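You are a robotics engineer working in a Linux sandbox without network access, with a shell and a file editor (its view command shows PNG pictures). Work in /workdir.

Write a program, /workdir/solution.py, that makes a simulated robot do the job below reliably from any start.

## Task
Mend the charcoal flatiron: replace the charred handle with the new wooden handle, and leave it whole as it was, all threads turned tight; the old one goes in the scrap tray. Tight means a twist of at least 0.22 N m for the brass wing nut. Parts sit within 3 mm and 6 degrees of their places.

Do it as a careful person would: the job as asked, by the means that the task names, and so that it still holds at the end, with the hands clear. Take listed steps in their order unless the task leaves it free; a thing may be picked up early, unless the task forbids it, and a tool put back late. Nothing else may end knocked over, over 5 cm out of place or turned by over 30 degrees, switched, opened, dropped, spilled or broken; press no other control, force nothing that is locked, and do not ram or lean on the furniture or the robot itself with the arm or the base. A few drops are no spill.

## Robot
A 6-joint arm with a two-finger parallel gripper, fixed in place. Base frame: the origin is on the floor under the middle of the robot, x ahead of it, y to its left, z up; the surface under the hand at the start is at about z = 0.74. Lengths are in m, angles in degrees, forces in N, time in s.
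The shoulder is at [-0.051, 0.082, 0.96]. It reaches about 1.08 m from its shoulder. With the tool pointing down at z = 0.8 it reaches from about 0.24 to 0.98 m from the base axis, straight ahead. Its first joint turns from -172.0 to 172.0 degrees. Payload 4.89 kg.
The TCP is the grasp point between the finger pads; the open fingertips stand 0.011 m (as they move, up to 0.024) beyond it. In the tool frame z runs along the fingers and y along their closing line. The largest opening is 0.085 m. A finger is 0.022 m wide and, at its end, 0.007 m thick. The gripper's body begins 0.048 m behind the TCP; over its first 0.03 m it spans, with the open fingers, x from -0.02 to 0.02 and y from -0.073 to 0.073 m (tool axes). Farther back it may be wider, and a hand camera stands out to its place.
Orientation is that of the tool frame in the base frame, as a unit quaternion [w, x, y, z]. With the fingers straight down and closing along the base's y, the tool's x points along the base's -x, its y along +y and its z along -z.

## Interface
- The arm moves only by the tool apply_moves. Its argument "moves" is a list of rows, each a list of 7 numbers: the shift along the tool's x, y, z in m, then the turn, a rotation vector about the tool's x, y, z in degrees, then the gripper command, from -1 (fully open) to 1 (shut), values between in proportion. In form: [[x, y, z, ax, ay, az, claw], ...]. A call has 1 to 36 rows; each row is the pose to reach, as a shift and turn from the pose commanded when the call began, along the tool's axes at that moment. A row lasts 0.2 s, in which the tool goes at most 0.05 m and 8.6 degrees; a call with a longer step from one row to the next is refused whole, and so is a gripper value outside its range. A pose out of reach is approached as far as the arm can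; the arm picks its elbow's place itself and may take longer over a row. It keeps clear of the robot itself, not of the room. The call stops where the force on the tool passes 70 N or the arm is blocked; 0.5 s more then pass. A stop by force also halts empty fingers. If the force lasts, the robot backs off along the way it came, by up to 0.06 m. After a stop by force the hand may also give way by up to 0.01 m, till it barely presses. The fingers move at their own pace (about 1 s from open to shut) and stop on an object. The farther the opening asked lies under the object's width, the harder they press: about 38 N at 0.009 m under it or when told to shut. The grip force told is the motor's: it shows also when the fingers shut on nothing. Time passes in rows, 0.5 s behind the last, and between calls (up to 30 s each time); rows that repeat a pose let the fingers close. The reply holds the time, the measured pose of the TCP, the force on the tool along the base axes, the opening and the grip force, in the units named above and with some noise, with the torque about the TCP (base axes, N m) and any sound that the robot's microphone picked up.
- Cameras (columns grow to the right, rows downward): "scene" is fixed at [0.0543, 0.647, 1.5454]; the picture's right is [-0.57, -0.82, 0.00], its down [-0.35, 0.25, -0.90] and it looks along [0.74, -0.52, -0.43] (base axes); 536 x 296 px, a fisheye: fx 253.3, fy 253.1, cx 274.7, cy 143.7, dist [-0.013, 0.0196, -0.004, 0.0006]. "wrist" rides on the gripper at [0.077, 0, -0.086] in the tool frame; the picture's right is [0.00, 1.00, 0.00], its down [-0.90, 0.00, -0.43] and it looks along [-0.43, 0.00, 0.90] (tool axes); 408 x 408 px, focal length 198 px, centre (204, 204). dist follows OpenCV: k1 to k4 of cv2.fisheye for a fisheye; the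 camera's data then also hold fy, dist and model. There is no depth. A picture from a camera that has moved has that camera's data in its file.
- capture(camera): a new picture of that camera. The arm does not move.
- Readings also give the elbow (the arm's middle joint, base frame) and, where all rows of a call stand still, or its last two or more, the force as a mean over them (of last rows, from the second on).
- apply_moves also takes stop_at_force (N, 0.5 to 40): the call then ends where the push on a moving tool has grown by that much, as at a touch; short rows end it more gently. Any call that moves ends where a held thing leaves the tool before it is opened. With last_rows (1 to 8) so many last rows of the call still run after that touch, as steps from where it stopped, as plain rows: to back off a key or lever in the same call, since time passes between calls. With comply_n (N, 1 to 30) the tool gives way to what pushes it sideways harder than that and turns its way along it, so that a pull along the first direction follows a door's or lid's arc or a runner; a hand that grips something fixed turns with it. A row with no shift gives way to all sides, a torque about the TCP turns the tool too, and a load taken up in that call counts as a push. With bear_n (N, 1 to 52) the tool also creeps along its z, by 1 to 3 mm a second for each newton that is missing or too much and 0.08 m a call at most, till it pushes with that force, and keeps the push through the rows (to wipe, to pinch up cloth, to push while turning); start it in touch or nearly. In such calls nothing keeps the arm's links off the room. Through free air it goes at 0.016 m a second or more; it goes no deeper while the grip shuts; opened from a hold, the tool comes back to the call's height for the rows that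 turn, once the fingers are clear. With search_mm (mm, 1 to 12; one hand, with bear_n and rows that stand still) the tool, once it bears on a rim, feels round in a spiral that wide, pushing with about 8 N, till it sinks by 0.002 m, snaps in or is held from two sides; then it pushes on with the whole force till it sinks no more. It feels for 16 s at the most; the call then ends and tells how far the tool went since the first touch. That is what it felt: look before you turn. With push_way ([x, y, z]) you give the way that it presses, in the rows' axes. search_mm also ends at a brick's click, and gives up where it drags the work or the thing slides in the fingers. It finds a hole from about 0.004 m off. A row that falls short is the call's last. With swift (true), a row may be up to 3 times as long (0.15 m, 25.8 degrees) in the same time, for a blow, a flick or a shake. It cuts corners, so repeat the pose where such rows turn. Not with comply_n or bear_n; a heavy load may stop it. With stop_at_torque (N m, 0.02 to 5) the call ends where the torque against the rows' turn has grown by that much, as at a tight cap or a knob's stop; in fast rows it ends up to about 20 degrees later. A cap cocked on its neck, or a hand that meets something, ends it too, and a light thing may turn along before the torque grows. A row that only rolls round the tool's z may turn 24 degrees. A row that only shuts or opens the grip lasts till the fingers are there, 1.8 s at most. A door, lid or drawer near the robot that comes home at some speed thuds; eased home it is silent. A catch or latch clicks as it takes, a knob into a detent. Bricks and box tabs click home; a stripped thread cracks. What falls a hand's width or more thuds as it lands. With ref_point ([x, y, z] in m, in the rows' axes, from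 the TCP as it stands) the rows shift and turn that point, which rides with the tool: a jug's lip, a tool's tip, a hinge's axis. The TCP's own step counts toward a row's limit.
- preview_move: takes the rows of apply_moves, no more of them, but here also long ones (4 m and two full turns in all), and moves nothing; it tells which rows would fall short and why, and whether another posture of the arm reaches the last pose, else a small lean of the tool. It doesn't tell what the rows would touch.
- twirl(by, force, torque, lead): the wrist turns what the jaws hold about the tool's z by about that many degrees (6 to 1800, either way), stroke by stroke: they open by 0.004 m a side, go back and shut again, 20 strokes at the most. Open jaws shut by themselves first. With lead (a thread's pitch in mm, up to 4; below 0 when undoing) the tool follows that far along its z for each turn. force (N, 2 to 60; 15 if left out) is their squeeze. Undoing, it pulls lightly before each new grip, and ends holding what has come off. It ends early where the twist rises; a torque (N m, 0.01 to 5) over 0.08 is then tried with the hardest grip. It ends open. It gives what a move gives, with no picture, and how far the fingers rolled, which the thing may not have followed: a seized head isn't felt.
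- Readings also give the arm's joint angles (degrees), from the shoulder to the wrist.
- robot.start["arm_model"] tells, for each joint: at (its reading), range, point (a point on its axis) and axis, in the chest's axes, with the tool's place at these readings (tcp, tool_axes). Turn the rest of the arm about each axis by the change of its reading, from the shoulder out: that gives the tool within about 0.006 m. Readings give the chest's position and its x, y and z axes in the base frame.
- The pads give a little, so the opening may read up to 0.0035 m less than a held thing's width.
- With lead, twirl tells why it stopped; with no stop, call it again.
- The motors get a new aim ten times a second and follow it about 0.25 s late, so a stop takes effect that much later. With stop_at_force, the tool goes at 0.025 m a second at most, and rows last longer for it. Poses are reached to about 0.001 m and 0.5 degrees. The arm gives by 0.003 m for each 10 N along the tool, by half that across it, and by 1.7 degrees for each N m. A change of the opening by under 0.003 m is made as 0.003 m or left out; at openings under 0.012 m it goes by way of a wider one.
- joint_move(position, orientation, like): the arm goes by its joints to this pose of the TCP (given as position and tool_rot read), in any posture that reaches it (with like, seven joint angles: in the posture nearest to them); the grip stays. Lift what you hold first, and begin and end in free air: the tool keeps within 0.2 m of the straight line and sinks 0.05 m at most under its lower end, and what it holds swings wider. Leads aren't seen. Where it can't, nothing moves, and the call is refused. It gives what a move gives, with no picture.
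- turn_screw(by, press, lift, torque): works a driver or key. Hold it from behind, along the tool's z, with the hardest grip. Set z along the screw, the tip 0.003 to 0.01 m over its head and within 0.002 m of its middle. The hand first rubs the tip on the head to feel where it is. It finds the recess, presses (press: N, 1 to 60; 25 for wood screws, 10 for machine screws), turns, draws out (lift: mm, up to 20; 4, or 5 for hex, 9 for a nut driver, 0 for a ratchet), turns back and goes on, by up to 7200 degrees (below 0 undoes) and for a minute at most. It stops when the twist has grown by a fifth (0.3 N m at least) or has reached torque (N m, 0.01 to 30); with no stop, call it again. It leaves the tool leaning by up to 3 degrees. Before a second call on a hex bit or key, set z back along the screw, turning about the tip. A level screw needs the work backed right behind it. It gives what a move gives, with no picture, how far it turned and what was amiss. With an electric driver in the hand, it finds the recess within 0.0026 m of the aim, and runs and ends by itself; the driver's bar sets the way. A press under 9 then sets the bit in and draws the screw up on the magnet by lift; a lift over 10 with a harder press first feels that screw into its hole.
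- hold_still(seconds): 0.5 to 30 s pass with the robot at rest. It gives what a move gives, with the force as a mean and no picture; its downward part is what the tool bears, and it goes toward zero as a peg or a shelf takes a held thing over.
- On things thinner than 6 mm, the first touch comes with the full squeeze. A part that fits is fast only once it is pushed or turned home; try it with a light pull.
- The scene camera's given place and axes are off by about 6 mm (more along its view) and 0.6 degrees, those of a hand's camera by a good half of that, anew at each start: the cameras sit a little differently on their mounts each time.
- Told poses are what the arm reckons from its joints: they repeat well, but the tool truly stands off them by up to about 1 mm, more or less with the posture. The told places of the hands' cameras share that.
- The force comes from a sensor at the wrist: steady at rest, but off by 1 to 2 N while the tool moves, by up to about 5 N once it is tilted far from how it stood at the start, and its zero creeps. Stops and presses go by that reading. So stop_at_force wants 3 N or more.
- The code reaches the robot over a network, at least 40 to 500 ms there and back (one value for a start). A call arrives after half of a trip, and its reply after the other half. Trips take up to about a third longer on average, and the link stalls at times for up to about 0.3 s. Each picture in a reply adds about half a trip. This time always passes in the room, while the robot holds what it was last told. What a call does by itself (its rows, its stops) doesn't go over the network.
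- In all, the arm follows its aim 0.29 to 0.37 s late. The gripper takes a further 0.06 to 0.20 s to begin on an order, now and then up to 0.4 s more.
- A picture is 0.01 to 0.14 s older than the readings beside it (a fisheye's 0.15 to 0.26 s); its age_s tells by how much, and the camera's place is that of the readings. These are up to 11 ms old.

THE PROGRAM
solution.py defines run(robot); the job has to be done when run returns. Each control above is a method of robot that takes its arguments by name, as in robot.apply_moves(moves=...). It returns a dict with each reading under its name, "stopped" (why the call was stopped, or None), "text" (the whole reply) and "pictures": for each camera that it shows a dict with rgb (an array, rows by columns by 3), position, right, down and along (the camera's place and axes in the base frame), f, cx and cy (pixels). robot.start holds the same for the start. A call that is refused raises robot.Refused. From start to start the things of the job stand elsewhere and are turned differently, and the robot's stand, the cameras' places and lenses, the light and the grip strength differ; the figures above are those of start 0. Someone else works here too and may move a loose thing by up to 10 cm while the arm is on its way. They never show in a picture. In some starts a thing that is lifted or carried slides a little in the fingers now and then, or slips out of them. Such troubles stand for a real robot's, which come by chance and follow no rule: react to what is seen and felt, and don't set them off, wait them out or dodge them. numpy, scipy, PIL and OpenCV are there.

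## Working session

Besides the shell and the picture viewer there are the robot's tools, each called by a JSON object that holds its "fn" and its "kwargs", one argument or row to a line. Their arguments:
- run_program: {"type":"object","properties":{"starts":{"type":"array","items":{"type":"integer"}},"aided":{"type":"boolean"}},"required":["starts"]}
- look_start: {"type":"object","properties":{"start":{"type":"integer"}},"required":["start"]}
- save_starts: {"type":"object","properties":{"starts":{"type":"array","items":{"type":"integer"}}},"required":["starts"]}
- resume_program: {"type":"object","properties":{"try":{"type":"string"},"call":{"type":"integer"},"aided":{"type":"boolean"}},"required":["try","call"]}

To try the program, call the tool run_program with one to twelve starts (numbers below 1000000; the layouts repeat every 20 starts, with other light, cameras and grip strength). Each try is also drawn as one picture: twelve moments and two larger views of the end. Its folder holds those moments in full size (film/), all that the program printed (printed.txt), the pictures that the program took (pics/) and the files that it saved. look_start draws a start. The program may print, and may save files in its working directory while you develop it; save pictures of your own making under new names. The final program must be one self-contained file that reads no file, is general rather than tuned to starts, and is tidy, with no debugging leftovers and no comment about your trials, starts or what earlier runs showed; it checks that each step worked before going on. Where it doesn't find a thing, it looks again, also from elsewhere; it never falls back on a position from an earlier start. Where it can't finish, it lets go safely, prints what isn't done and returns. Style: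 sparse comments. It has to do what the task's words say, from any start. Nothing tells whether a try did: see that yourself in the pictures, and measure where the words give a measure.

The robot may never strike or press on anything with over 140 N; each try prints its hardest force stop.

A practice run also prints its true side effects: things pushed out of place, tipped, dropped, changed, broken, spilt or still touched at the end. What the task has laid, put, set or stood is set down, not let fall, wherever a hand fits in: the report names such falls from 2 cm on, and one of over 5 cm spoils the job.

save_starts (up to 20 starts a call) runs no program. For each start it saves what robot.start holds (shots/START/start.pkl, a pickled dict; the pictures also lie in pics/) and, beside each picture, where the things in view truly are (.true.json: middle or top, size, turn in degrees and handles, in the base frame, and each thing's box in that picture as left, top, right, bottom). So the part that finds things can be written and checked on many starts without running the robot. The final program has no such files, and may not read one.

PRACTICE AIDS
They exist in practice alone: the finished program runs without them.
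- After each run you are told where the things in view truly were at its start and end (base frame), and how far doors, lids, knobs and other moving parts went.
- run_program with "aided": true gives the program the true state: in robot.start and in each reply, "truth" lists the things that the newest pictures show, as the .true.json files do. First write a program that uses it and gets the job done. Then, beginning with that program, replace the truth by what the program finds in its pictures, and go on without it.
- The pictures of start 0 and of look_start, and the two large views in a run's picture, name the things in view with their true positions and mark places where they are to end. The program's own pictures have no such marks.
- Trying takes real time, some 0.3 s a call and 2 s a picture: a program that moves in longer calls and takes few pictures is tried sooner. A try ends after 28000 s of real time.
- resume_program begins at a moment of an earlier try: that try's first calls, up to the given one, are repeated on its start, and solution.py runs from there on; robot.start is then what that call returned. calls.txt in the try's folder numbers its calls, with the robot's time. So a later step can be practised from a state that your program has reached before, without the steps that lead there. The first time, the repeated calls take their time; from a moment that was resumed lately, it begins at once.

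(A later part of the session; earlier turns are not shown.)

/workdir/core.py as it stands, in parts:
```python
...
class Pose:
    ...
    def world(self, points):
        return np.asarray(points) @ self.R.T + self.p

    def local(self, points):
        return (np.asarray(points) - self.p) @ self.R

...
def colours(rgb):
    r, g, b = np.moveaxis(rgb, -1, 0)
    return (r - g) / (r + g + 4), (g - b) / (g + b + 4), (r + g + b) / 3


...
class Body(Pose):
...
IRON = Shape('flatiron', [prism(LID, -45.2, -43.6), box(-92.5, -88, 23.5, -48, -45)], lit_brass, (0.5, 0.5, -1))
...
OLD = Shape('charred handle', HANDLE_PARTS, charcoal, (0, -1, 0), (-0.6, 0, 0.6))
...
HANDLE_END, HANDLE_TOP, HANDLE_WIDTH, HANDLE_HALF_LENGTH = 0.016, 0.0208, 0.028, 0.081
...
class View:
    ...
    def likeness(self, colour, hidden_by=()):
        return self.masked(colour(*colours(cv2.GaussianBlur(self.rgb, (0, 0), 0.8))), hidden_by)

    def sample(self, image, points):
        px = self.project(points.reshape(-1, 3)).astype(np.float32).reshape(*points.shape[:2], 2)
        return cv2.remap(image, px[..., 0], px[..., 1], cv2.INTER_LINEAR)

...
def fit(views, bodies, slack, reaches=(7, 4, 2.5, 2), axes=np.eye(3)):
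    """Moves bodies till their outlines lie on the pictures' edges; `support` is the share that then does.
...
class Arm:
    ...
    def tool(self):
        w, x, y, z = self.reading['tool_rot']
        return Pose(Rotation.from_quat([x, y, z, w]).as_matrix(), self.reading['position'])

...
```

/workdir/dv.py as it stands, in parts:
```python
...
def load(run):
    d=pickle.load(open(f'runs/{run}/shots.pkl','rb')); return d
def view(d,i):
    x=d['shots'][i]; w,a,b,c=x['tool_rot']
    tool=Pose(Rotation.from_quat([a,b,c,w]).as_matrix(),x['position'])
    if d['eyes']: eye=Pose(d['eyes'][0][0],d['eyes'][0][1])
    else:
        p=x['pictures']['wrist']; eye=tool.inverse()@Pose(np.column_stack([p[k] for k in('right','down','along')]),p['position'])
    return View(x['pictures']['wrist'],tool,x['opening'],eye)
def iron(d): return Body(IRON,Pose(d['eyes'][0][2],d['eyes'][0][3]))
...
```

```bash
cd /workdir && cat src/d_job.py
```

```text
# ---------------------------------------------------------------- the job

NUT_GRIP = 0.0285  # of the TCP above a nut's foot
WING_LAG = 24  # degrees that the wings trail a grip on the hub
START_ANGLE = 28  # a nut started with its wings at this angle ends tight with them along the handle
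TIGHT = 0.36


def handle_grips(handle, leans, shifts=(0, -0.025, 0.025)):
    """Each grip's cost, the tool's pose, and that pose in the frame of the face opposite to the hand."""
    flat = rolled(handle, wrap(np.degrees(np.arctan2(-handle.R[2, 1], handle.R[2, 2])), 90))
    base = handle if stands(handle) else flat @ base_of(Body(handle.shape, flat))
    for yaw, lean, shift, lift in product((0, 180), leans, shifts, (0, 0.002, 0.004)):
        grip = low_grip(yaw, lean, [shift, 0, lift])
        if (base @ grip).tilt > 125:
            yield abs(lean) / 50 + 20 * abs(shift) + 100 * lift, straightened(base @ grip, PADS), grip


class Job(Bench):
    def run(self):
        steps = [('finding the flatiron', self.find_iron), ('measuring it', self.calibrate)]
        steps += [('taking a wing nut off', lambda x=x: self.remove_nut(x)) for x in STUDS]
        steps += [('putting the charred handle in the tray', self.scrap_old_handle),
                  ('clearing the lid', self.clear_lid), ('fitting the new handle', self.fit_new_handle)]
        steps += [('screwing a wing nut on tight', lambda x=x: self.fit_nut(x)) for x in STUDS]
        steps += [('checking that the charred handle lies in the tray', self.scrap_old_handle)]
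        for k, (name, step) in enumerate(steps):
            if not self.attempt(name, step):
                print('Not done:', '; '.join(name for name, _ in steps[k:]))
                return
        print('The flatiron is mended.')

    def attempt(self, name, step):
        """Repeats a step, each time from an empty hand, till it reports its end."""
        mishaps = 0
        for _ in range(24):
            try:
                if step():
                    return True
            except (Mishap, self.arm.robot.Refused) as mishap:
                print(f'While {name}: {mishap}')
                self.withdraw()
                if (mishaps := mishaps + 1) == 10:
                    break
        return False

    # ------------------------------------------------------------ the wing nuts

    def stroke(self, nut, sense, most, by_hub=False, pull=0.0):
        """Grips the nut anew and turns it; sense 1 tightens. Returns the nut's new pose and the angle."""
        arm = self.arm
        back = arm.aim.yaw - nut.yaw - (0 if by_hub else 90)
        start = wrap(sense * (arm.wrist + back) + ROLL_LIMIT - 90, 180) - ROLL_LIMIT + 90
        back, angle = sense * start - arm.wrist, min(most, ROLL_LIMIT - start)
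        end, shut = back + sense * angle, SHUT if by_hub else PINCH
        x, y, z = arm.aim.local(nut.p + NUT_GRIP * UP)
        rows = [[0, 0, 0, 0, 0, 0, WIDE], [x, y, z, 0, 0, 0, WIDE]]
        rows += [[x, y, z, 0, 0, a, WIDE] for a in [*roll_steps(0, back), back]]
        rows += [[x, y, z, 0, 0, back, shut], [x, y, z - pull, 0, 0, back, shut]]
        rows += [[x, y, z - pull, 0, 0, a, shut] for a in [*roll_steps(back, end), end, end, end]]
        arm.run(rows)
        recentred = nut.p + at_height(np.clip(arm.force, -6, 6) * 0.08 * MM, -sense * angle / 360 * PITCH)
        return level(nut.yaw - sense * angle, recentred), angle

    def wings_held(self):
        return self.arm.gripping and self.arm.opening > 0.0335

    def let_go_and_look(self, x):
        self.arm.jaws(WIDE)
        self.arm.move(Pose(self.arm.aim.R, self.stud(x, 0.06)))
        view = self.arm.look()
        self.arm.tare()
        self.track_iron(view)
        nut = self.nut_on(x, view)
        if not nut:
            raise Mishap('the wing nut was not made out on its stud')
        return nut

    def remove_nut(self, x):
        arm = self.arm
        self.survey()
        nut = self.look_at_stud(x)
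        if not nut:
            return not self.nut_on(x, self.look_from(self.iron.yaw, self.stud(x, 0.07), WIDE))
        self.stroke(nut, -1, WING_LAG + 40, by_hub=True)
        nut = self.let_go_and_look(x)
        for _ in range(2 * THREAD_TURNS + 6):
            nut, _ = self.stroke(nut, -1, 180, pull=2 * MM)
            if not self.wings_held():
                raise Mishap('the fingers slid off the wings')
            if not arm.bear(-2, 4.5 * MM):
                break
            arm.move(Pose(arm.aim.R, nut.p + NUT_GRIP * UP))
        else:
            raise Mishap('the wing nut does not come off')
        if arm.move(arm.aim.raised(0.015), step=2 * MM, stop_at_force=8) and arm.force[2] < -4:
            raise Mishap('the wing nut is still on its thread')
        self.held = Body(NUT, tool_down(90, NUT_GRIP * UP).inverse())
        arm.move(arm.aim.raised(0.015))
        self.look_at_held()
        self.put_aside()
        return True

    def find_nut(self, near):
        """Looks closely at each brass spot in turn, the nearest first, and at the iron's lid."""
        tried = []
        for k, view in enumerate(self.overviews()):
            spots = [body for body in self.loose if body.shape is NUT] + list(self.detect(view, NUT, 0.15))
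            for rough in sorted(spots, key=lambda nut: apart(nut.p, near)):
                if all(apart(rough.p, p) > 0.02 for p in tried):
                    tried.append(rough.p)
                    nut = self.examine_nut(rough)
                    if nut and (nut.support > 0.45 or self.board.covers(nut.p, -0.03)):
                        return nut
            if k % 3 == 0 and (nut := self.nut_on_iron()):
                return nut
        raise Mishap('no loose wing nut is in sight')

    def take_nut(self, near):
        """Takes an upright nut by its wings, or else brings one nearer to lying that way; tells which it did."""
        nut = self.find_nut(near)
        if nut.tilt < 45:
            options = [(0, [nut @ tool_down(yaw, NUT_GRIP * UP)]) for yaw in (90, -90)]
        else:
            tips = self.floor_at(nut.world([0, 0, 0.010])) - 3.5 * MM * UP
            yaws = [bearing(-nut.R[:, 2])] if nut.tilt < 170 else [nut.yaw + 90, nut.yaw - 90]
            options = [(0, [low_grip(yaw, 0, tips)]) for yaw in yaws]
        if nut.support < 0.45 or not (best := self.choose(options, WIDE, nut)):
            return self.free_nut(nut)
        self.take(nut, best[0][0], PINCH)
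        if nut.tilt > 45:
            self.put_aside(low_grip(0, 68))
        return nut.tilt < 45

    def free_nut(self, nut):
        """Grips a nut any way that the fingers fit, and sets it down in the open."""
        middle = nut.world([0, 0, 0.007])
        spot = self.floor_at(middle) if self.hiding(nut) else at_height(middle, nut.p[2])
        ways = product(range(0, 360, 15), (0, 6, -6, 12, -12, -25, 25, 40, 60), (0, -6, 6, -10, 10))
        options = [(abs(lean) / 100 + aside ** 2 / 200, [level(yaw, spot) @ low_grip(0, lean, [aside * MM, 0, 0])])
                   for yaw, lean, aside in ways]
        if not (best := self.choose(options, WIDER, nut)):
            raise Mishap('the fingers do not fit round the wing nut')
        self.take(Body(NUT, Pose(p=spot)), best[0][0], SHUT, blind=True)
        self.put_aside()

    def clear_lid(self):
        """A nut that has fallen on the lid is easiest to get at while the handle is off."""
        if nut := self.nut_on_lid(self.survey()):
            self.free_nut(nut)
        return not nut

    def start_nut(self, x):
        """Sets the held nut on the stud and turns it till the thread holds. Returns its pose and the angle."""
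        arm = self.arm
        for _ in range(3):
            tool = level(self.iron.yaw + START_ANGLE, self.stud(x, STUD_HEIGHT)) @ self.held.inverse()
            wings = START_ANGLE + (0 if -ROLL_LIMIT < arm.roll_at(tool) < 180 - ROLL_LIMIT else 180)

            def on_stud():
                nut = level(self.iron.yaw + wings, self.stud(x, STUD_HEIGHT))
                return straightened(nut @ self.held.inverse(), self.held.p)

            self.travel(on_stud().raised(0.012))
            view, seen = self.look_at_held()
            self.track_iron(view, [seen])
            if seen.tilt > 12 or abs(self.held.p[0]) > 0.006 or not self.wings_held():
                raise Mishap('the wing nut sits askew in the fingers')
            arm.move(on_stud().raised(0.005))
            if not arm.touch(0.012, force=3, step=MM):
                raise Mishap('the stud was not felt under the wing nut')
            angle, axis, start = min(150, ROLL_LIMIT - arm.wrist), self.stud(x), arm.aim
            arc = [start.inverse() @ level(-a, axis) @ Pose(start.R, start.p - axis)
                   for a in [*np.linspace(0, angle, 20)[1:], angle, angle]]
            arm.run([[*step.p, *rotation_vector(step.R), PINCH] for step in arc])
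            pressed = arm.aim
            if arm.bear(-2.5, 7.5 * MM):
                arm.move(pressed.raised(MM))
                self.held = None
                return level(self.iron.yaw + wings - angle, self.stud(x, STUD_HEIGHT - 1.4 * MM)), angle
        raise Mishap('the thread does not catch')

    def tighten(self, x):
        """Turns the nut by its hub till it is tight, and on to where the wings lie along the handle if that is near."""
        arm = self.arm
        for _ in range(2 * THREAD_TURNS + 4):
            nut = self.let_go_and_look(x)
            self.stroke(nut, 1, 10, by_hub=True)
            while arm.gripping and arm.wrist < ROLL_LIMIT - 3:
                to_line = (arm.aim.yaw + WING_LAG - self.iron.yaw) % 180
                if arm.twist > TIGHT and (arm.twist > 0.75 or not 2 < to_line < 25):
                    return
                step = 20 if arm.twist < 0.12 else np.clip(to_line, 2, 7)
                arm.roll(min(step, ROLL_LIMIT - arm.wrist), settle=2)
        raise Mishap('the wing nut does not get tight')

    def fit_nut(self, x):
        arm = self.arm
        self.survey()
        nut = self.look_at_stud(x)
        if nut and nut.p[2] > self.stud(x)[2] + 4 * MM:
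            self.remove_nut(x)
            return False
        if not nut:
            if not self.take_nut(self.stud(x)):
                return False
            nut, turned = self.start_nut(x)
            while (left := 360 * THREAD_TURNS - 40 - turned) > 30:
                nut, angle = self.stroke(nut, 1, min(180, left))
                turned += angle
                if not self.wings_held() or arm.twist > 0.15:
                    break
        self.tighten(x)
        if abs(self.let_go_and_look(x).p[2] - self.stud(x)[2]) > 2.5 * MM:
            raise Mishap('the wing nut is not down on the handle')
        return True

    # ------------------------------------------------------------ the handles

    def take_handle(self, handle, targets):
        """Takes the handle for one of the targets and returns that, or else only moves it into the open."""
        options = [(cost, [tool, target @ grip], target) for target in targets
                   for cost, tool, grip in handle_grips(handle, (0, -15, 15, -25, 30))]
        if not (best := self.choose(options, WIDE, handle)):
            return self.free_handle(handle)
        self.take(handle, best[0][0], SHUT)
        return best[1]

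    def free_handle(self, handle):
        """Lays a handle down in the open; one that stands is gripped from its top side, to lie upright."""
        grips = handle_grips(handle, [45] if stands(handle) else (0, -15, 15, 30), (0, -0.025, 0.025, -0.06, 0.06))
        if not (best := self.choose([(cost, [tool]) for cost, tool, _ in grips], WIDE, handle)):
            return self.push_clear(handle)
        self.take(handle, best[0][0], SHUT)
        self.look_at_held()
        self.put_aside()

    def push_clear(self, handle):
        """Pushes a handle along its length, out of a place where the fingers do not fit round it."""
        arm, options = self.arm, []
        hands = [(abs(lean) / 200 + abs(tip) / 100 + 20 * abs(aside),
                  Pose(rotation(0, tip, 0), [0, aside, MM + abs(tip) / 8 * MM]) @ low_grip(side, lean))
                 for side, lean, tip, aside in product((90, -90), (0, 12, -12, 25), (0, -25, 25), (0, -0.007, 0.007))]
        for yaw, way in product((0, 180), (0.04, 0.08, 0.12, 0.16)):
            track = level(handle.yaw + yaw, centre(handle))
            line = track.world([[x - HANDLE_HALF_LENGTH, 0, 0] for x in np.linspace(-0.024, way - 0.008, 5)])
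            height = max([self.floor_at(p)[2] for p in line] + [handle.corners()[:, 2].min()])
            moved = track.world([[way, 0, 0], [way + HANDLE_HALF_LENGTH, 0, 0]])
            room = np.minimum(self.clearance(moved, handle), 0.08)
            if room.min() > 0.012:
                cost = way - 20 * room[0] + (not self.board.covers(moved[0]))
                options += [(cost + more, [level(track.yaw, at_height(p, height)) @ hand for p in line])
                            for more, hand in hands]
        if not (best := self.choose(options, SHUT, handle)):
            raise Mishap(f'the fingers do not fit round the {handle.shape.name}')
        first, *_, last = best[0]
        self.travel(first.backed(0.05), SHUT)
        arm.move(first, step=0.004, stop_at_force=6)
        if np.linalg.norm(arm.aim.p - first.p) < 0.008:
            arm.move(Pose(arm.aim.R, arm.aim.p + last.p - first.p), step=0.005, stop_at_force=8)
        arm.move(arm.aim.backed(0.05), step=0.012)

    def in_tray(self, handle):
        return self.tray.covers(handle.corners()) and handle.corners()[:, 2].max() < self.tray.p[2] + 0.04

    def scrap_old_handle(self):
        arm = self.arm
        handle = self.find_handle(OLD)
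        if not self.tray:
            self.tray = next((tray for view in self.overviews() for tray in self.detect(view, TRAY, 0.45)), None)
            raise Mishap('the tray was not in sight')
        if self.in_tray(handle):
            self.overview()
            return True
        if self.seated(handle):
            handle = Body(OLD, self.iron)
        if target := self.take_handle(handle, [self.tray @ level(yaw, TRAY_FLOOR * UP) for yaw in (90, -90)]):
            self.travel((target @ self.natural_grip()).raised(0.09))
            view, seen = self.look_at_held()
            tray = next(view.spots(TRAY, self.tray, (0.12, 0.12), 0.3, [seen, *self.bulk()], unseen=0.6), None)
            if not tray or apart(tray.p, self.tray.p) > 0.03:
                raise Mishap('the tray has moved')
            self.set_down(target @ self.natural_grip())
        return False

    def stand_on_end(self, handle):
        """A handle that lies wrong is stood on its end, where it can be gripped from its top side."""
        options = [(cost, [tool]) for cost, tool, _ in handle_grips(handle, (-20, -30))]
        if not (best := self.choose(options, WIDE, handle)):
            return self.free_handle(handle)
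        self.take(handle, best[0][0], SHUT)
        self.look_at_held()
        upper_end = np.sign(self.held.R[0, 0])
        standing = Pose(rotation(0, -90 * upper_end, 0), HANDLE_HALF_LENGTH * UP) @ Pose(p=-CORE)
        self.put_aside(standing @ self.held.inverse(), [standing @ low_grip(0 if upper_end > 0 else 180, 45)])

    def fit_new_handle(self):
        arm = self.arm
        handle = self.find_handle(NEW)
        if self.seated(handle):
            return True
        if not stands(handle) and base_of(handle).tilt > 45:
            self.stand_on_end(handle)
            return False
        target = self.take_handle(handle, [self.iron @ level(yaw) for yaw in (0, 180)])
        if not target:
            return False
        flip = level(wrap(target.yaw - self.iron.yaw))

        def on_posts():
            return straightened(self.iron @ flip @ self.held.inverse(), self.held.p)

        if abs(arm.opening - HANDLE_WIDTH) > 1.2 * MM:
            raise Mishap('the new handle sits askew in the fingers')
        for search in (False, True):
            self.travel(on_posts().raised(STUD_HEIGHT + 0.012))
            view, seen = self.look_at_held()
            self.track_iron(view, [seen])
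            tool = on_posts()
            arm.move(tool.raised(STUD_HEIGHT + 0.005))
            arm.touch(STUD_HEIGHT + 0.01, force=5, step=2 * MM)
            if search and arm.tool.p[2] > tool.p[2] + 0.012:
                arm.run([[0, 0, 0, 0, 0, 0, SHUT]] * 4, bear_n=8, search_mm=3, push_way=list(-UP @ arm.aim.R))
                arm.aim = arm.tool
            elif 0.003 < arm.tool.p[2] - tool.p[2] < 0.015:
                arm.bear(10, 0.015)
            if arm.tool.p[2] < tool.p[2] + 0.005:
                break
            arm.move(arm.aim.raised(0.025), step=0.005)
        else:
            raise Mishap('the new handle does not go over the studs')
        arm.move(Pose(arm.aim.R, at_height(arm.aim.p, arm.tool.p[2])))
        self.let_go()
        self.note(Body(NEW, self.iron))
        return False


def run(robot):
    Job(robot).run()
```

```bash
cd /workdir && cat src/e_dev.py build.sh ed.py lg.sh ph.sh dv.py x_lid2.py x_drop.py
```

```text
# ================================================================ development wrapper
import pickle, sys, time, traceback
_log = open('log.txt', 'w'); _shots = []; _truth = [None]
def log(*a): print(*a, file=_log, flush=True)
def _who():
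    f = sys._getframe(2); names = []
    while f:
        if isinstance(f.f_locals.get('self'), (Job, Arm)) and f.f_code.co_name not in ('run', 'attempt', 'wrapped'): names.append(f.f_code.co_name)
        f = f.f_back
    return '.'.join(reversed(names))
def _fmt(b):
    if b is None: return 'None'
    s = f"{b.shape.name} p{np.round(b.p*1000,1)} y{b.yaw:.1f} t{b.tilt:.1f} s{b.support:.2f}"
    c = b.world(np.mean([np.vstack(b.shape.parts).min(0), np.vstack(b.shape.parts).max(0)], 0))
    T = [t for t in (_truth[0] or []) if b.shape.name.split()[0] in t['name'] and 'centre' in t]
    if T and b.support:
        t = min(T, key=lambda t: np.linalg.norm(c - t['centre'])); s += f"  TRUE d{np.round((c-t['centre'])*1000,1)} y{t['yaw']} t{t['tilt']}"
    return s
class _Robot:
    def __init__(s, robot):
        s.r, s.Refused, s.start, s.n = robot, robot.Refused, dict(robot.start), 0
        if 'arm_model' not in s.start:
            s.start = dict(robot.hold_still(seconds=0.5)); s.start['arm_model'] = {'point': [[0.06, 0, 0]]}
            s.start['pictures'] = robot.capture(camera='wrist')['pictures']
        s.last = s.start
    def __getattr__(s, name):
        def call(**kw):
            r = getattr(s.r, name)(**kw); s.n += 1
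            if name == 'capture':
                _truth[0] = r.get('truth'); _shots.append(dict(s.last, pictures=r['pictures'], truth=r.get('truth'), tag=_who()))
                log(f'#{s.n} SHOT {len(_shots)-1} {_who()}')
            else:
                s.last = r
                extra = [l.replace("the force on the tool changed by as much as was asked; the commanded pose now lies on the row's line, as far along as the tool got", 'force')[:200] for l in r['text'].split('\n') if l.split(':')[0] not in ('t','position','tool_rot','contact_force','moment','opening','grip_force','joint angles','elbow','chest position','chest axes','mean force',"joints allow a turn about the tool's z of")]
                if name != 'hold_still':
                    w, x, y, z = r['tool_rot']; P = Pose(Rotation.from_quat([x, y, z, w]).as_matrix(), r['position'])
                    log(f"#{s.n} t{r['t']:.0f} {_who()} p{np.round(P.p*1000,1)} y{wrap(P.yaw+180):.1f} l{180-P.tilt:.1f} j{r['joint angles'][6]:.0f} F{np.round(np.array(r.get('mean force', r['contact_force'])),1)} M{r['moment'][2]} o{r['opening']*1000:.1f} g{r['grip_force']:.0f}", *extra)
            return r
        return call
_best_fit = best_fit
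def best_fit(views, shape, guesses, *a, **k):
    b = _best_fit(views, shape, guesses, *a, **k); log('      fit', _fmt(b)); return b
def _wrap(name):
    f = getattr(Job, name)
    def wrapped(self, *a, **k):
        try: return f(self, *a, **k)
        except Mishap as e: log('!!!! MISHAP', name, e); raise
        finally:
            if name in ('calibrate', 'track_iron', 'survey') and self.iron: log('      iron', _fmt(self.iron), '| tray', _fmt(self.tray))
            if name == 'calibrate': log('      eye', self.arm.eye.R.tolist(), self.arm.eye.p.tolist()); _eyes.append((self.arm.eye.R, self.arm.eye.p, self.iron.R, self.iron.p.copy()))
            if name == 'look_at_held': log('      held', np.round(self.held.p*1000,1), np.round(rotation_vector(self.held.R),1))
    setattr(Job, name, wrapped)
_eyes = []
for _n in ('calibrate', 'track_iron', 'survey', 'look_at_held', 'remove_nut', 'fit_nut', 'scrap_old_handle', 'fit_new_handle', 'find_iron'): _wrap(_n)
def main(job): job.run()
#EXTRA
def run(robot):
    r = _Robot(robot)
    try: main(Job(r))
    except Exception: traceback.print_exc(file=sys.stdout)
    finally:
        print('t', r.last['t']); pickle.dump(dict(shots=_shots, eyes=_eyes), open('shots.pkl', 'wb'))
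#!/bin/bash
# usage: build.sh final | dev [extra.py]
cd /workdir
cat src/a_vision.py src/b_arm.py src/c_bench.py src/d_job.py > core.py
if [ "$1" = final ]; then cp core.py solution.py; else
python3 - "$2" <<'P'
import sys
d=open('src/e_dev.py').read()
if sys.argv[1]: d=d.replace('#EXTRA',open(sys.argv[1]).read())
open('solution.py','w').write(open('core.py').read()+d)
P
fi
python3 -c "import ast;ast.parse(open('solution.py').read())"; wc -l core.py
def sub(f,a,b,n=1):
    s=open(f).read(); assert s.count(a)>=1,(f,a); assert n==0 or s.count(a)==n,(f,a,s.count(a)); open(f,'w').write(s.replace(a,b))
A,B,C,D='src/a_vision.py','src/b_arm.py','src/c_bench.py','src/d_job.py'
#!/bin/bash
# lg.sh run from to [width]: condensed log
sed -E 's/<lambda>\.//; s/\.look_from//; s/\.overviews//; s/\.overview//; s/ \| tray.*//; s/; the commanded pose is now the measured one//; s/\.travel(\.move)?\.follow//; s/\.follow//; s/\.move//; s/ M-?0\.0[0-9]? / /; s/  +/ /g; s/\[ /[/g; s/[a-z_]+\.([a-z_]+\.[a-z_]+ p\[)/\1/g; s/[a-z_]+\.([a-z_]+\.[a-z_]+ p\[)/\1/g' runs/$1/log.txt | grep -n "" | sed -n "$2,$3p" | grep -v "work board\|iron flatiron\|SHOT.*survey" | grep -E "${5:-.}" | cut -c1-${4:-150}
#!/bin/bash
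# phases of a run: time at each change of top-level step, and the mishaps
awk '/MISHAP/ {printf " [!! %s]", substr($0,13,70)} /^#[0-9]+ t[0-9]+ /{s=$3; sub(/^<lambda>\./,"",s); split(s,a,"."); k=a[1]; if(a[2]~/^(find_nut|take_nut|start_nut|tighten|stand_on_end|find_handle|take_handle|put_aside)$/) k=k"."a[2]; if(k!=last){printf " %s:%s", substr($2,2), k; last=k}} END{print ""}' runs/$1/log.txt | sed 's/scrap_old_handle/OLD/g; s/fit_new_handle/NEW/g; s/remove_nut/RM/g; s/fit_nut/FIT/g; s/_handle//g; s/_nut//g'
import pickle, numpy as np, cv2, importlib
from core import *
import core
def load(run):
    d=pickle.load(open(f'runs/{run}/shots.pkl','rb')); return d
def view(d,i):
    x=d['shots'][i]; w,a,b,c=x['tool_rot']
    tool=Pose(Rotation.from_quat([a,b,c,w]).as_matrix(),x['position'])
    if d['eyes']: eye=Pose(d['eyes'][0][0],d['eyes'][0][1])
    else:
        p=x['pictures']['wrist']; eye=tool.inverse()@Pose(np.column_stack([p[k] for k in('right','down','along')]),p['position'])
    return View(x['pictures']['wrist'],tool,x['opening'],eye)
def iron(d): return Body(IRON,Pose(d['eyes'][0][2],d['eyes'][0][3]))
def truth(d,i,name): return [t for t in d['shots'][i]['truth'] if name in t['name'] and 'centre' in t]
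def crop(v,bodies,c=None,half=40,k=8,pts=True,raw=None):
    im=np.clip(v.rgb if raw is None else raw,0,255).astype(np.uint8)
    if im.ndim==2: im=np.dstack([im]*3)
    if c is None: c=v.project(bodies[0].corners()).mean(0)
    x0,y0=int(c[0]-half),int(c[1]-half)
    M=np.float32([[k,0,-x0*k+(k-1)/2],[0,k,-y0*k+(k-1)/2]])
    out=cv2.warpAffine(im,M,(2*half*k,2*half*k),flags=cv2.INTER_NEAREST)
    for b in bodies:
        p,n=v.outline(b,v.screens)
        if len(p)==0: continue
        px=v.project(b.world(p)); f,s=v.edges(px,n,b.shape.hues,2)
        for q,ff,nn,ss in zip(px,f,n,s):
            ok=ss>14 and abs((ff-q)@nn)<0.7
            cv2.circle(out,tuple(np.int32(q*k+M[:,2])),2,(0,255,0) if ok else (255,0,0) if ss>14 else (255,0,255),-1)
    return out
def tile(ims,cols=3,name='my/m.png'):
    h=max(i.shape[0] for i in ims); w=max(i.shape[1] for i in ims); rows=-(-len(ims)//cols)
    o=np.zeros((rows*h,cols*w,3),np.uint8)
    for k,i in enumerate(ims): o[k//cols*h:k//cols*h+i.shape[0],k%cols*w:k%cols*w+i.shape[1]]=i
    cv2.imwrite(name,o[...,::-1])
def main(job):
    arm = job.arm
    seed = int(arm.robot.start['pictures']['wrist']['rgb'].sum()); rng = np.random.default_rng(seed)
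    job.attempt('find', job.find_iron); job.attempt('cal', job.calibrate)
    def drop(*a):
        for _ in range(200):
            q = np.array([rng.uniform(-.11, .11), rng.uniform(-.06, .06) * rng.choice([.5, 1]), .085 + rng.uniform(0, .02)])
            tool = tool_down(rng.uniform(0, 360), job.iron.world(q))
            if arm.reaches(tool, .02) and apart(q, [-.068, 0]) > .03 and apart(q, [.068, 0]) > .02: break
        job.travel(tool); job.held = None; arm.jaws(WIDE); log('==== DROP', np.round(q * 1000)); print('drop', np.round(q * 1000), end=' ')
    def nstep():
        if arm.reading['t'] > 760: raise SystemError('time')
        if not job.take_nut(job.iron.p): return False
        job.look_at_held(); log('==== GOT NUT', job.arm.opening); drop(); return True
    job.put_aside = drop
    job.attempt('rm', lambda: job.remove_nut(STUDS[1])); del job.put_aside
    with suppress(SystemError):
        while job.attempt('test', nstep): print('ok', job.arm.reading['t'])
def drop(job, rng, xs, ys):
    arm = job.arm
    for _ in range(50):
        p = job.iron.world([rng.uniform(*xs), rng.uniform(*ys), 0.095])
        tool = tool_down(rng.uniform(0, 360) if rng.random() < .5 else job.iron.yaw + rng.choice([0, 180]), p, rng.uniform(-15, 15)) @ Pose(rotation(rng.uniform(-12, 12), 0, 0))
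        if arm.reaches(tool, 0.03): break
    job.travel(tool); job.held = None; arm.jaws(0.06); log('==== DROP', np.round(job.iron.local(p) * 1000))
def main(job):
    seed = int(job.arm.robot.start['pictures']['wrist']['rgb'].sum()); rng = np.random.default_rng(seed)
    job.attempt('find', job.find_iron); job.attempt('cal', job.calibrate)
    def hstep():
        h = job.find_handle(NEW)
        if not stands(h) and base_of(h).tilt > 45: job.stand_on_end(h); return False
        if not job.take_handle(h, [job.iron @ level(a, [0.25, 0, -0.05]) for a in (0, 180)]): return False
        log('==== GOT HANDLE', job.arm.opening); drop(job, rng, (0.05, 0.25), (-0.07, 0.07)); return True
    def nstep():
        job.survey()
        if not job.take_nut(job.iron.p): return False
        job.look_at_held(); log('==== GOT NUT', job.arm.opening); drop(job, rng, (0.0, 0.22), (-0.07, 0.07)); return True
    def timed(step):
        def f():
            if job.arm.reading['t'] > 620: raise SystemError('time')
            return step()
        return f
    print('mode', 'handle' if seed % 2 else 'nut')
    if seed % 2 == 0: job.attempt('rm', lambda: job.remove_nut(STUDS[1]))
    with suppress(SystemError):
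        while job.attempt('test', timed(hstep if seed % 2 else nstep)): print('ok', job.arm.reading['t'])
```

```bash
cd /workdir && sed -n 158,180p src/c_bench.py; cat mock.py t_map.py t_lid4.py; ls runs | tail -12
```

```text
                pose = pose @ level(-15 * np.sign(arm.roll_at(pose)))
            elif not arm.reaches(pose):
                pose.p[:2] += 0.02 * (arm.shoulder - pose.p)[:2] * np.sign(apart(pose.p, arm.shoulder) - 0.55)
        self.travel(pose, width)
        return arm.look()

    def look_at(self, point, yaw, slant, distance):
        """Looks at a point toward about this yaw and slant from the vertical, along a free line of sight."""
        options = []
        for swing, tip, back in product(range(-180, 180, 20), {slant, min(slant, 30), 15, 0}, (0, 0.04, 0.09, 0.15)):
            sight = rotation(0, 0, yaw + swing) @ rotation(0, -tip, 0) @ UP * (distance + back)
            tool = tool_down(yaw + swing, lean=min(0, 20 - tip))
            tool.p = point + sight - tool.R @ self.arm.eye.p
            blocked = Body(HULL, self.iron).distance(point + np.linspace(0.1, 1, 20)[:, None] * sight).min() < 0.003
            options.append((abs(swing) / 90 + abs(slant - tip) / 40 + 6 * back + 3 * blocked, [tool]))
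        if not (best := self.choose(options, FULL)):
            raise Mishap('there is no place to look from')
        self.travel(best[0][0], FULL)
        return self.arm.look()

    def spot_iron(self, view, near, span, height_slack):
        spots = [view.spots(IRON, level(yaw, near), (span, span), 0.3) for yaw in (0, 180)]
        for iron in chain([Body(IRON, self.iron)] if self.iron else [], *spots):
import pickle,time,sys
from core import *
import core
class Fake:
    class Refused(Exception): pass
    def __init__(s,n):
        s.start=pickle.load(open(f'shots/{n}/start.pkl','rb')); s.r=dict(s.start); s.arm=None; s.t=0
        w,x,y,z=s.r['tool_rot']; s.P=Pose(Rotation.from_quat([x,y,z,w]).as_matrix(),s.r['position']); s.verbose=False; s.width=.085
    def apply_moves(s,moves,**o):
        assert 1<=len(moves)<=36
        prev=Pose()
        for m in moves:
            q=Pose(rotation(*m[3:6]),m[:3]); d=prev.inverse()@q; rv=rotation_vector(d.R)
            assert np.linalg.norm(d.p)<=0.05 and (np.linalg.norm(rv)<=8.6 or np.linalg.norm(rv[:2])<1e-3),(d.p,rv)
            prev=q
        s.P=s.P@prev; s.t+=0.2*len(moves)+.7
        x,y,z,w=Rotation.from_matrix(s.P.R).as_quat(); wd=(1-moves[-1][6])/2*.085
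        s.r=dict(s.r,position=s.P.p.tolist(),tool_rot=[w,x,y,z],stopped=None,text='',opening=max(wd,.028),grip_force=30*(wd<.028))
        s.r['joint angles']=[0]*6+[s.arm.roll_at(s.P)]
        if s.verbose: print('   ',sys._getframe(4).f_code.co_name,len(moves),np.round(s.P.p*1000),'yaw %.0f lean %.0f j %.0f'%(wrap(s.P.yaw+180),180-s.P.tilt,s.r['joint angles'][-1]))
        return s.r
def job(n,iron,yaw):
    f=Fake(n); j=Job(f); f.arm=j.arm
    j.iron=Body(IRON,level(yaw,[*iron,.872])); j.board=Body(BOARD,j.iron@Pose(p=[0.006,0.01,-.12])); j.tray=Body(TRAY,j.iron@level(0,[-.229,.005,-.12]))
    j.arm.look=lambda:None; j.look_at_held=lambda:(None,None)
    def touch(depth,**k): j.arm.move(j.arm.aim.raised(-.03)); return True
    j.arm.touch=touch
    def bf(views,shape,guesses,*a,**k):
        b=Body(shape,list(guesses)[0]); b.support=1; return b
    core.best_fit=bf
    return j,f
if __name__=='__main__':
  for n,iron,yaw in ((0,(.426,.655),180),(7,(.476,.705),180),(5,(.326,.755),180),(6,(.645,.376),-90),(1,(.376,-.645),180)):
    j,f=job(n,iron,yaw); f.verbose=len(sys.argv)>1 and n==int(sys.argv[1])
    def do(name,fn):
        t=time.time(); t0=f.t
        try: r=fn(); msg=''
        except Mishap as e: r=None; msg='MISHAP '+str(e); j.held=None
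        print(n,name,'cpu %.1f sim %.0f'%(time.time()-t,f.t-t0),msg,[(b.shape.name[:3],np.round(j.iron.local(b.p)*1000).astype(int).tolist(),int(b.tilt)) for b in j.loose]); return r
    fl=lambda x,y,yaw=0: j.iron@level(yaw,[x,y,-.12])
    j.loose=[Body(OLD,j.iron),Body(NEW,fl(.25,0,40))]
    do('overview',j.overview)
    for x in STUDS:
        j.travel(tool_down(bearing(j.outward())+50,j.stud(x,.07)),PINCH); j.held=Body(NUT,tool_down(90,NUT_GRIP*UP).inverse())
        do('nut aside',j.put_aside)
    t=do('take old',lambda:j.take_handle(Body(OLD,j.iron),[j.tray@level(y,TRAY_FLOOR*UP) for y in (90,-90)]))
    do('tray',lambda:(j.travel((t@j.natural_grip()).raised(.09)),j.set_down(t@j.natural_grip())))
    h=Body(NEW,rolled(fl(.25,0,40),180)); j.note(h)
    do('looks',lambda:[j.look_at(centre(h),bearing(j.outward())+s,45,.18) for s in(-60,60)])
    do('stand',lambda:j.stand_on_end(h)); h=j.loose[-1]
    do('looks',lambda:[j.look_at(centre(h),bearing(j.outward())+s,45,.18) for s in(-60,60)])
    do('lay',lambda:j.take_handle(h,[j.iron]))
    for side in (1,-1):
        h=Body(NEW,fl(-.01,side*.07)); j.note(h); do('beside',lambda:j.take_handle(h,[j.iron]))
    h=Body(NEW,j.iron@level(0,[0,.03,-LID_DROP])); j.note(h); t=do('lid',lambda:j.take_handle(h,[j.iron]))
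    if j.held: do('posts',lambda:j.travel((j.iron@j.held.inverse()).raised(.035))); j.held=None; j.note(Body(NEW,j.iron)); j.arm.move(j.arm.aim.raised(.05))
    for nm,p in (('wall',fl(0,.063)),('wall',fl(0,-.063)),('under',j.iron@Pose(p=[0,0,-LID_DROP])),('heel',fl(-.11,0))):
        j.loose=[b for b in j.loose if b.shape is not NUT]; do(nm,lambda:j.free_nut(Body(NUT,p)))
    nut=Body(NUT,fl(.2,0,30)@Pose(rotation(99,0,0),[0,.007,.0079])); nut.support=1; j.find_nut=lambda near:nut
    do('right',lambda:j.take_nut(None))
from mock import *
import sys
def fmap(j,pts,fn):
    out=''
    for p in pts:
        try: fn(p); out+='#'
        except Mishap as e: out+='.'
    return out
for n,iron,yaw in ((7,(.476,.705),180),(5,(.326,.755),180),(0,(.426,.655),180))[:int(sys.argv[1])]:
    j,f=job(n,iron,yaw); j.loose=[Body(NEW,j.iron)]; j.take=lambda *a,**k:None; j.put_aside=lambda *a:None
    print('layout',n,'lid (rows y, far side first; cols x -80..80)')
    for y in (-40,-30,-22,-14,0,14,22,30):
        print('%4d'%y,fmap(j,[j.iron.world([x*MM,y*MM,-LID_DROP]) for x in (-75,-50,-25,0,25,50,75)],lambda p:j.free_nut(Body(NUT,Pose(p=p)))),flush=True)
    print('floor')
    for y in (-85,-72,-62,62,72):
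        print('%4d'%y,fmap(j,[j.iron.world([x*MM,y*MM,-.12]) for x in (-75,-25,25,75)],lambda p:j.free_nut(Body(NUT,Pose(p=p)))),flush=True)
    print('heel',fmap(j,[j.iron.world([x*MM,y*MM,-.12]) for x in (-103,-113,-130,-150) for y in (-30,0,30)],lambda p:j.free_nut(Body(NUT,Pose(p=p)))),flush=True)
from dv import *
import glob
ns={}; exec(open('core.py').read().replace("yield Body(shape, near @ level(yaws[i], [x[i], y[i], 0]))","yield Body(shape, near @ level(yaws[i], [x[i], y[i], 0])),score[i]"),ns)
sp=ns['View'].spots
def mk(s,a,b):
    def uneven(red,yellow,light):
        l=np.log(light+20); return ramp(cv2.GaussianBlur(abs(l-cv2.GaussianBlur(l,(0,0),s)),(0,0),1),a,b)
    return Shape('n',NUT_PARTS,uneven)
V={'grad':NUT_ON_BRASS,'2 .02':mk(2,.02,.05),'2 .03':mk(2,.03,.06),'1.5':mk(1.5,.015,.04)}
R={k:([],[]) for k in V}
for r in sorted(glob.glob('runs/02[01]_*')):
    d=load(r[5:]); I=iron(d)
    for i,x in enumerate(d['shots']):
        if not (x['tag'].startswith('look_at.') or 'nut_on_iron' in x['tag']) or (r[5:8]=='021' and i>30): continue
        v=view(d,i); I2=Body(IRON,I); fit([v],[Body(OLD,I),I2],{I2:(2,2,0,0,0,1)})
        T=[t for j in range(max(i-2,0),min(i+3,len(d['shots']))) for t in truth(d,j,'nut') if .82<t['centre'][2]<.86]
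        own=[t for t in truth(d,i,'nut') if .82<t['centre'][2]<.86]
        for k,S in V.items():
            s=list(sp(v,S,I2.raised(-LID_DROP),(.1,.052),.05,[Body(ROUND_LID,I2),Body(FIXTURES,I2),Body(OLD,I2)]))
            for t in own: R[k][0].append(max([sc for b,sc in s if apart(b.p,t['centre'])<.014],default=0))
            R[k][1].append(max([sc for b,sc in s if all(apart(b.p,t['centre'])>.03 for t in T)],default=0))
for k,(t,f) in R.items(): print(k,len(t),'true pct',np.round(np.percentile(t,[5,10,15,20,30,50]),2),'false top',np.round(sorted(f)[::-1][:12],2))
020_start61
020_start65
021_start60
021_start62
021_start65
021_start66
021_start67
021_start69
021_start72
021_start78
021_start81
021_start85
```

```bash
cd /workdir && cat > t_wood.py <<'E'
from dv import *
import glob
W=[];N=[]
for r in sorted(glob.glob('runs/019_*')):
    d=load(r[5:]); I=iron(d)
    for i,x in enumerate(d['shots']):
        if 'fit_nut.look_at_stud' not in x['tag'] and 'let_go_and_look' not in x['tag']: continue
        if 'fit_nut' not in x['tag']: continue
        v=view(d,i); I2=Body(IRON,I); fit([v],[Body(OLD,I),I2],{I2:(2,2,0,0,0,1)})
        red,yel,light=colours(cv2.GaussianBlur(v.rgb,(0,0),.8))
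        q=I2.local(v.tool.p); s=np.sign(q[0])
        line=I2.world([[s*a,0,HANDLE_END+.003] for a in np.arange(-.04,.079,.001)])
        y=v.sample(np.float32(yel),line[None])[0]; b=v.sample(v.likeness(brass),line[None])[0]
        (W if 'look_at_stud' in x['tag'] else N).append((r[5:],i,round(float(np.median(y)),2),round(float(np.sort(y)[-8]),2),int((b>.9).sum())))
print(W); print(N[::3])
E
python3 t_wood.py
```

```text
[('019_start40', 33, 0.24, 0.25, 0), ('019_start40', 42, 0.18, 0.21, 0), ('019_start41', 33, 0.22, 0.24, 0), ('019_start41', 42, 0.23, 0.27, 0), ('019_start42', 40, 0.24, 0.25, 0), ('019_start42', 51, 0.2, 0.24, 0), ('019_start43', 40, 0.23, 0.25, 0), ('019_start43', 51, 0.2, 0.22, 0), ('019_start44', 39, 0.23, 0.24, 0), ('019_start44', 48, 0.17, 0.24, 0), ('019_start45', 33, 0.23, 0.25, 0), ('019_start45', 42, 0.17, 0.22, 0), ('019_start47', 37, 0.23, 0.24, 0), ('019_start47', 42, 0.24, 0.24, 0), ('019_start47', 51, 0.19, 0.25, 0), ('019_start48', 39, 0.22, 0.25, 0), ('019_start48', 49, 0.24, 0.27, 0), ('019_start49', 70, 0.23, 0.26, 0), ('019_start49', 81, 0.19, 0.22, 0)]
[('019_start40', 39, 0.25, 0.42, 10), ('019_start40', 49, 0.21, 0.5, 26), ('019_start41', 48, 0.23, 0.43, 12), ('019_start42', 49, 0.25, 0.52, 19), ('019_start43', 48, 0.25, 0.44, 12), ('019_start43', 64, 0.2, 0.53, 22), ('019_start44', 54, 0.21, 0.42, 11), ('019_start45', 40, 0.24, 0.44, 15), ('019_start47', 48, 0.25, 0.46, 13), ('019_start47', 58, 0.22, 0.47, 25), ('019_start48', 55, 0.24, 0.45, 12), ('019_start49', 79, 0.26, 0.5, 18)]
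```

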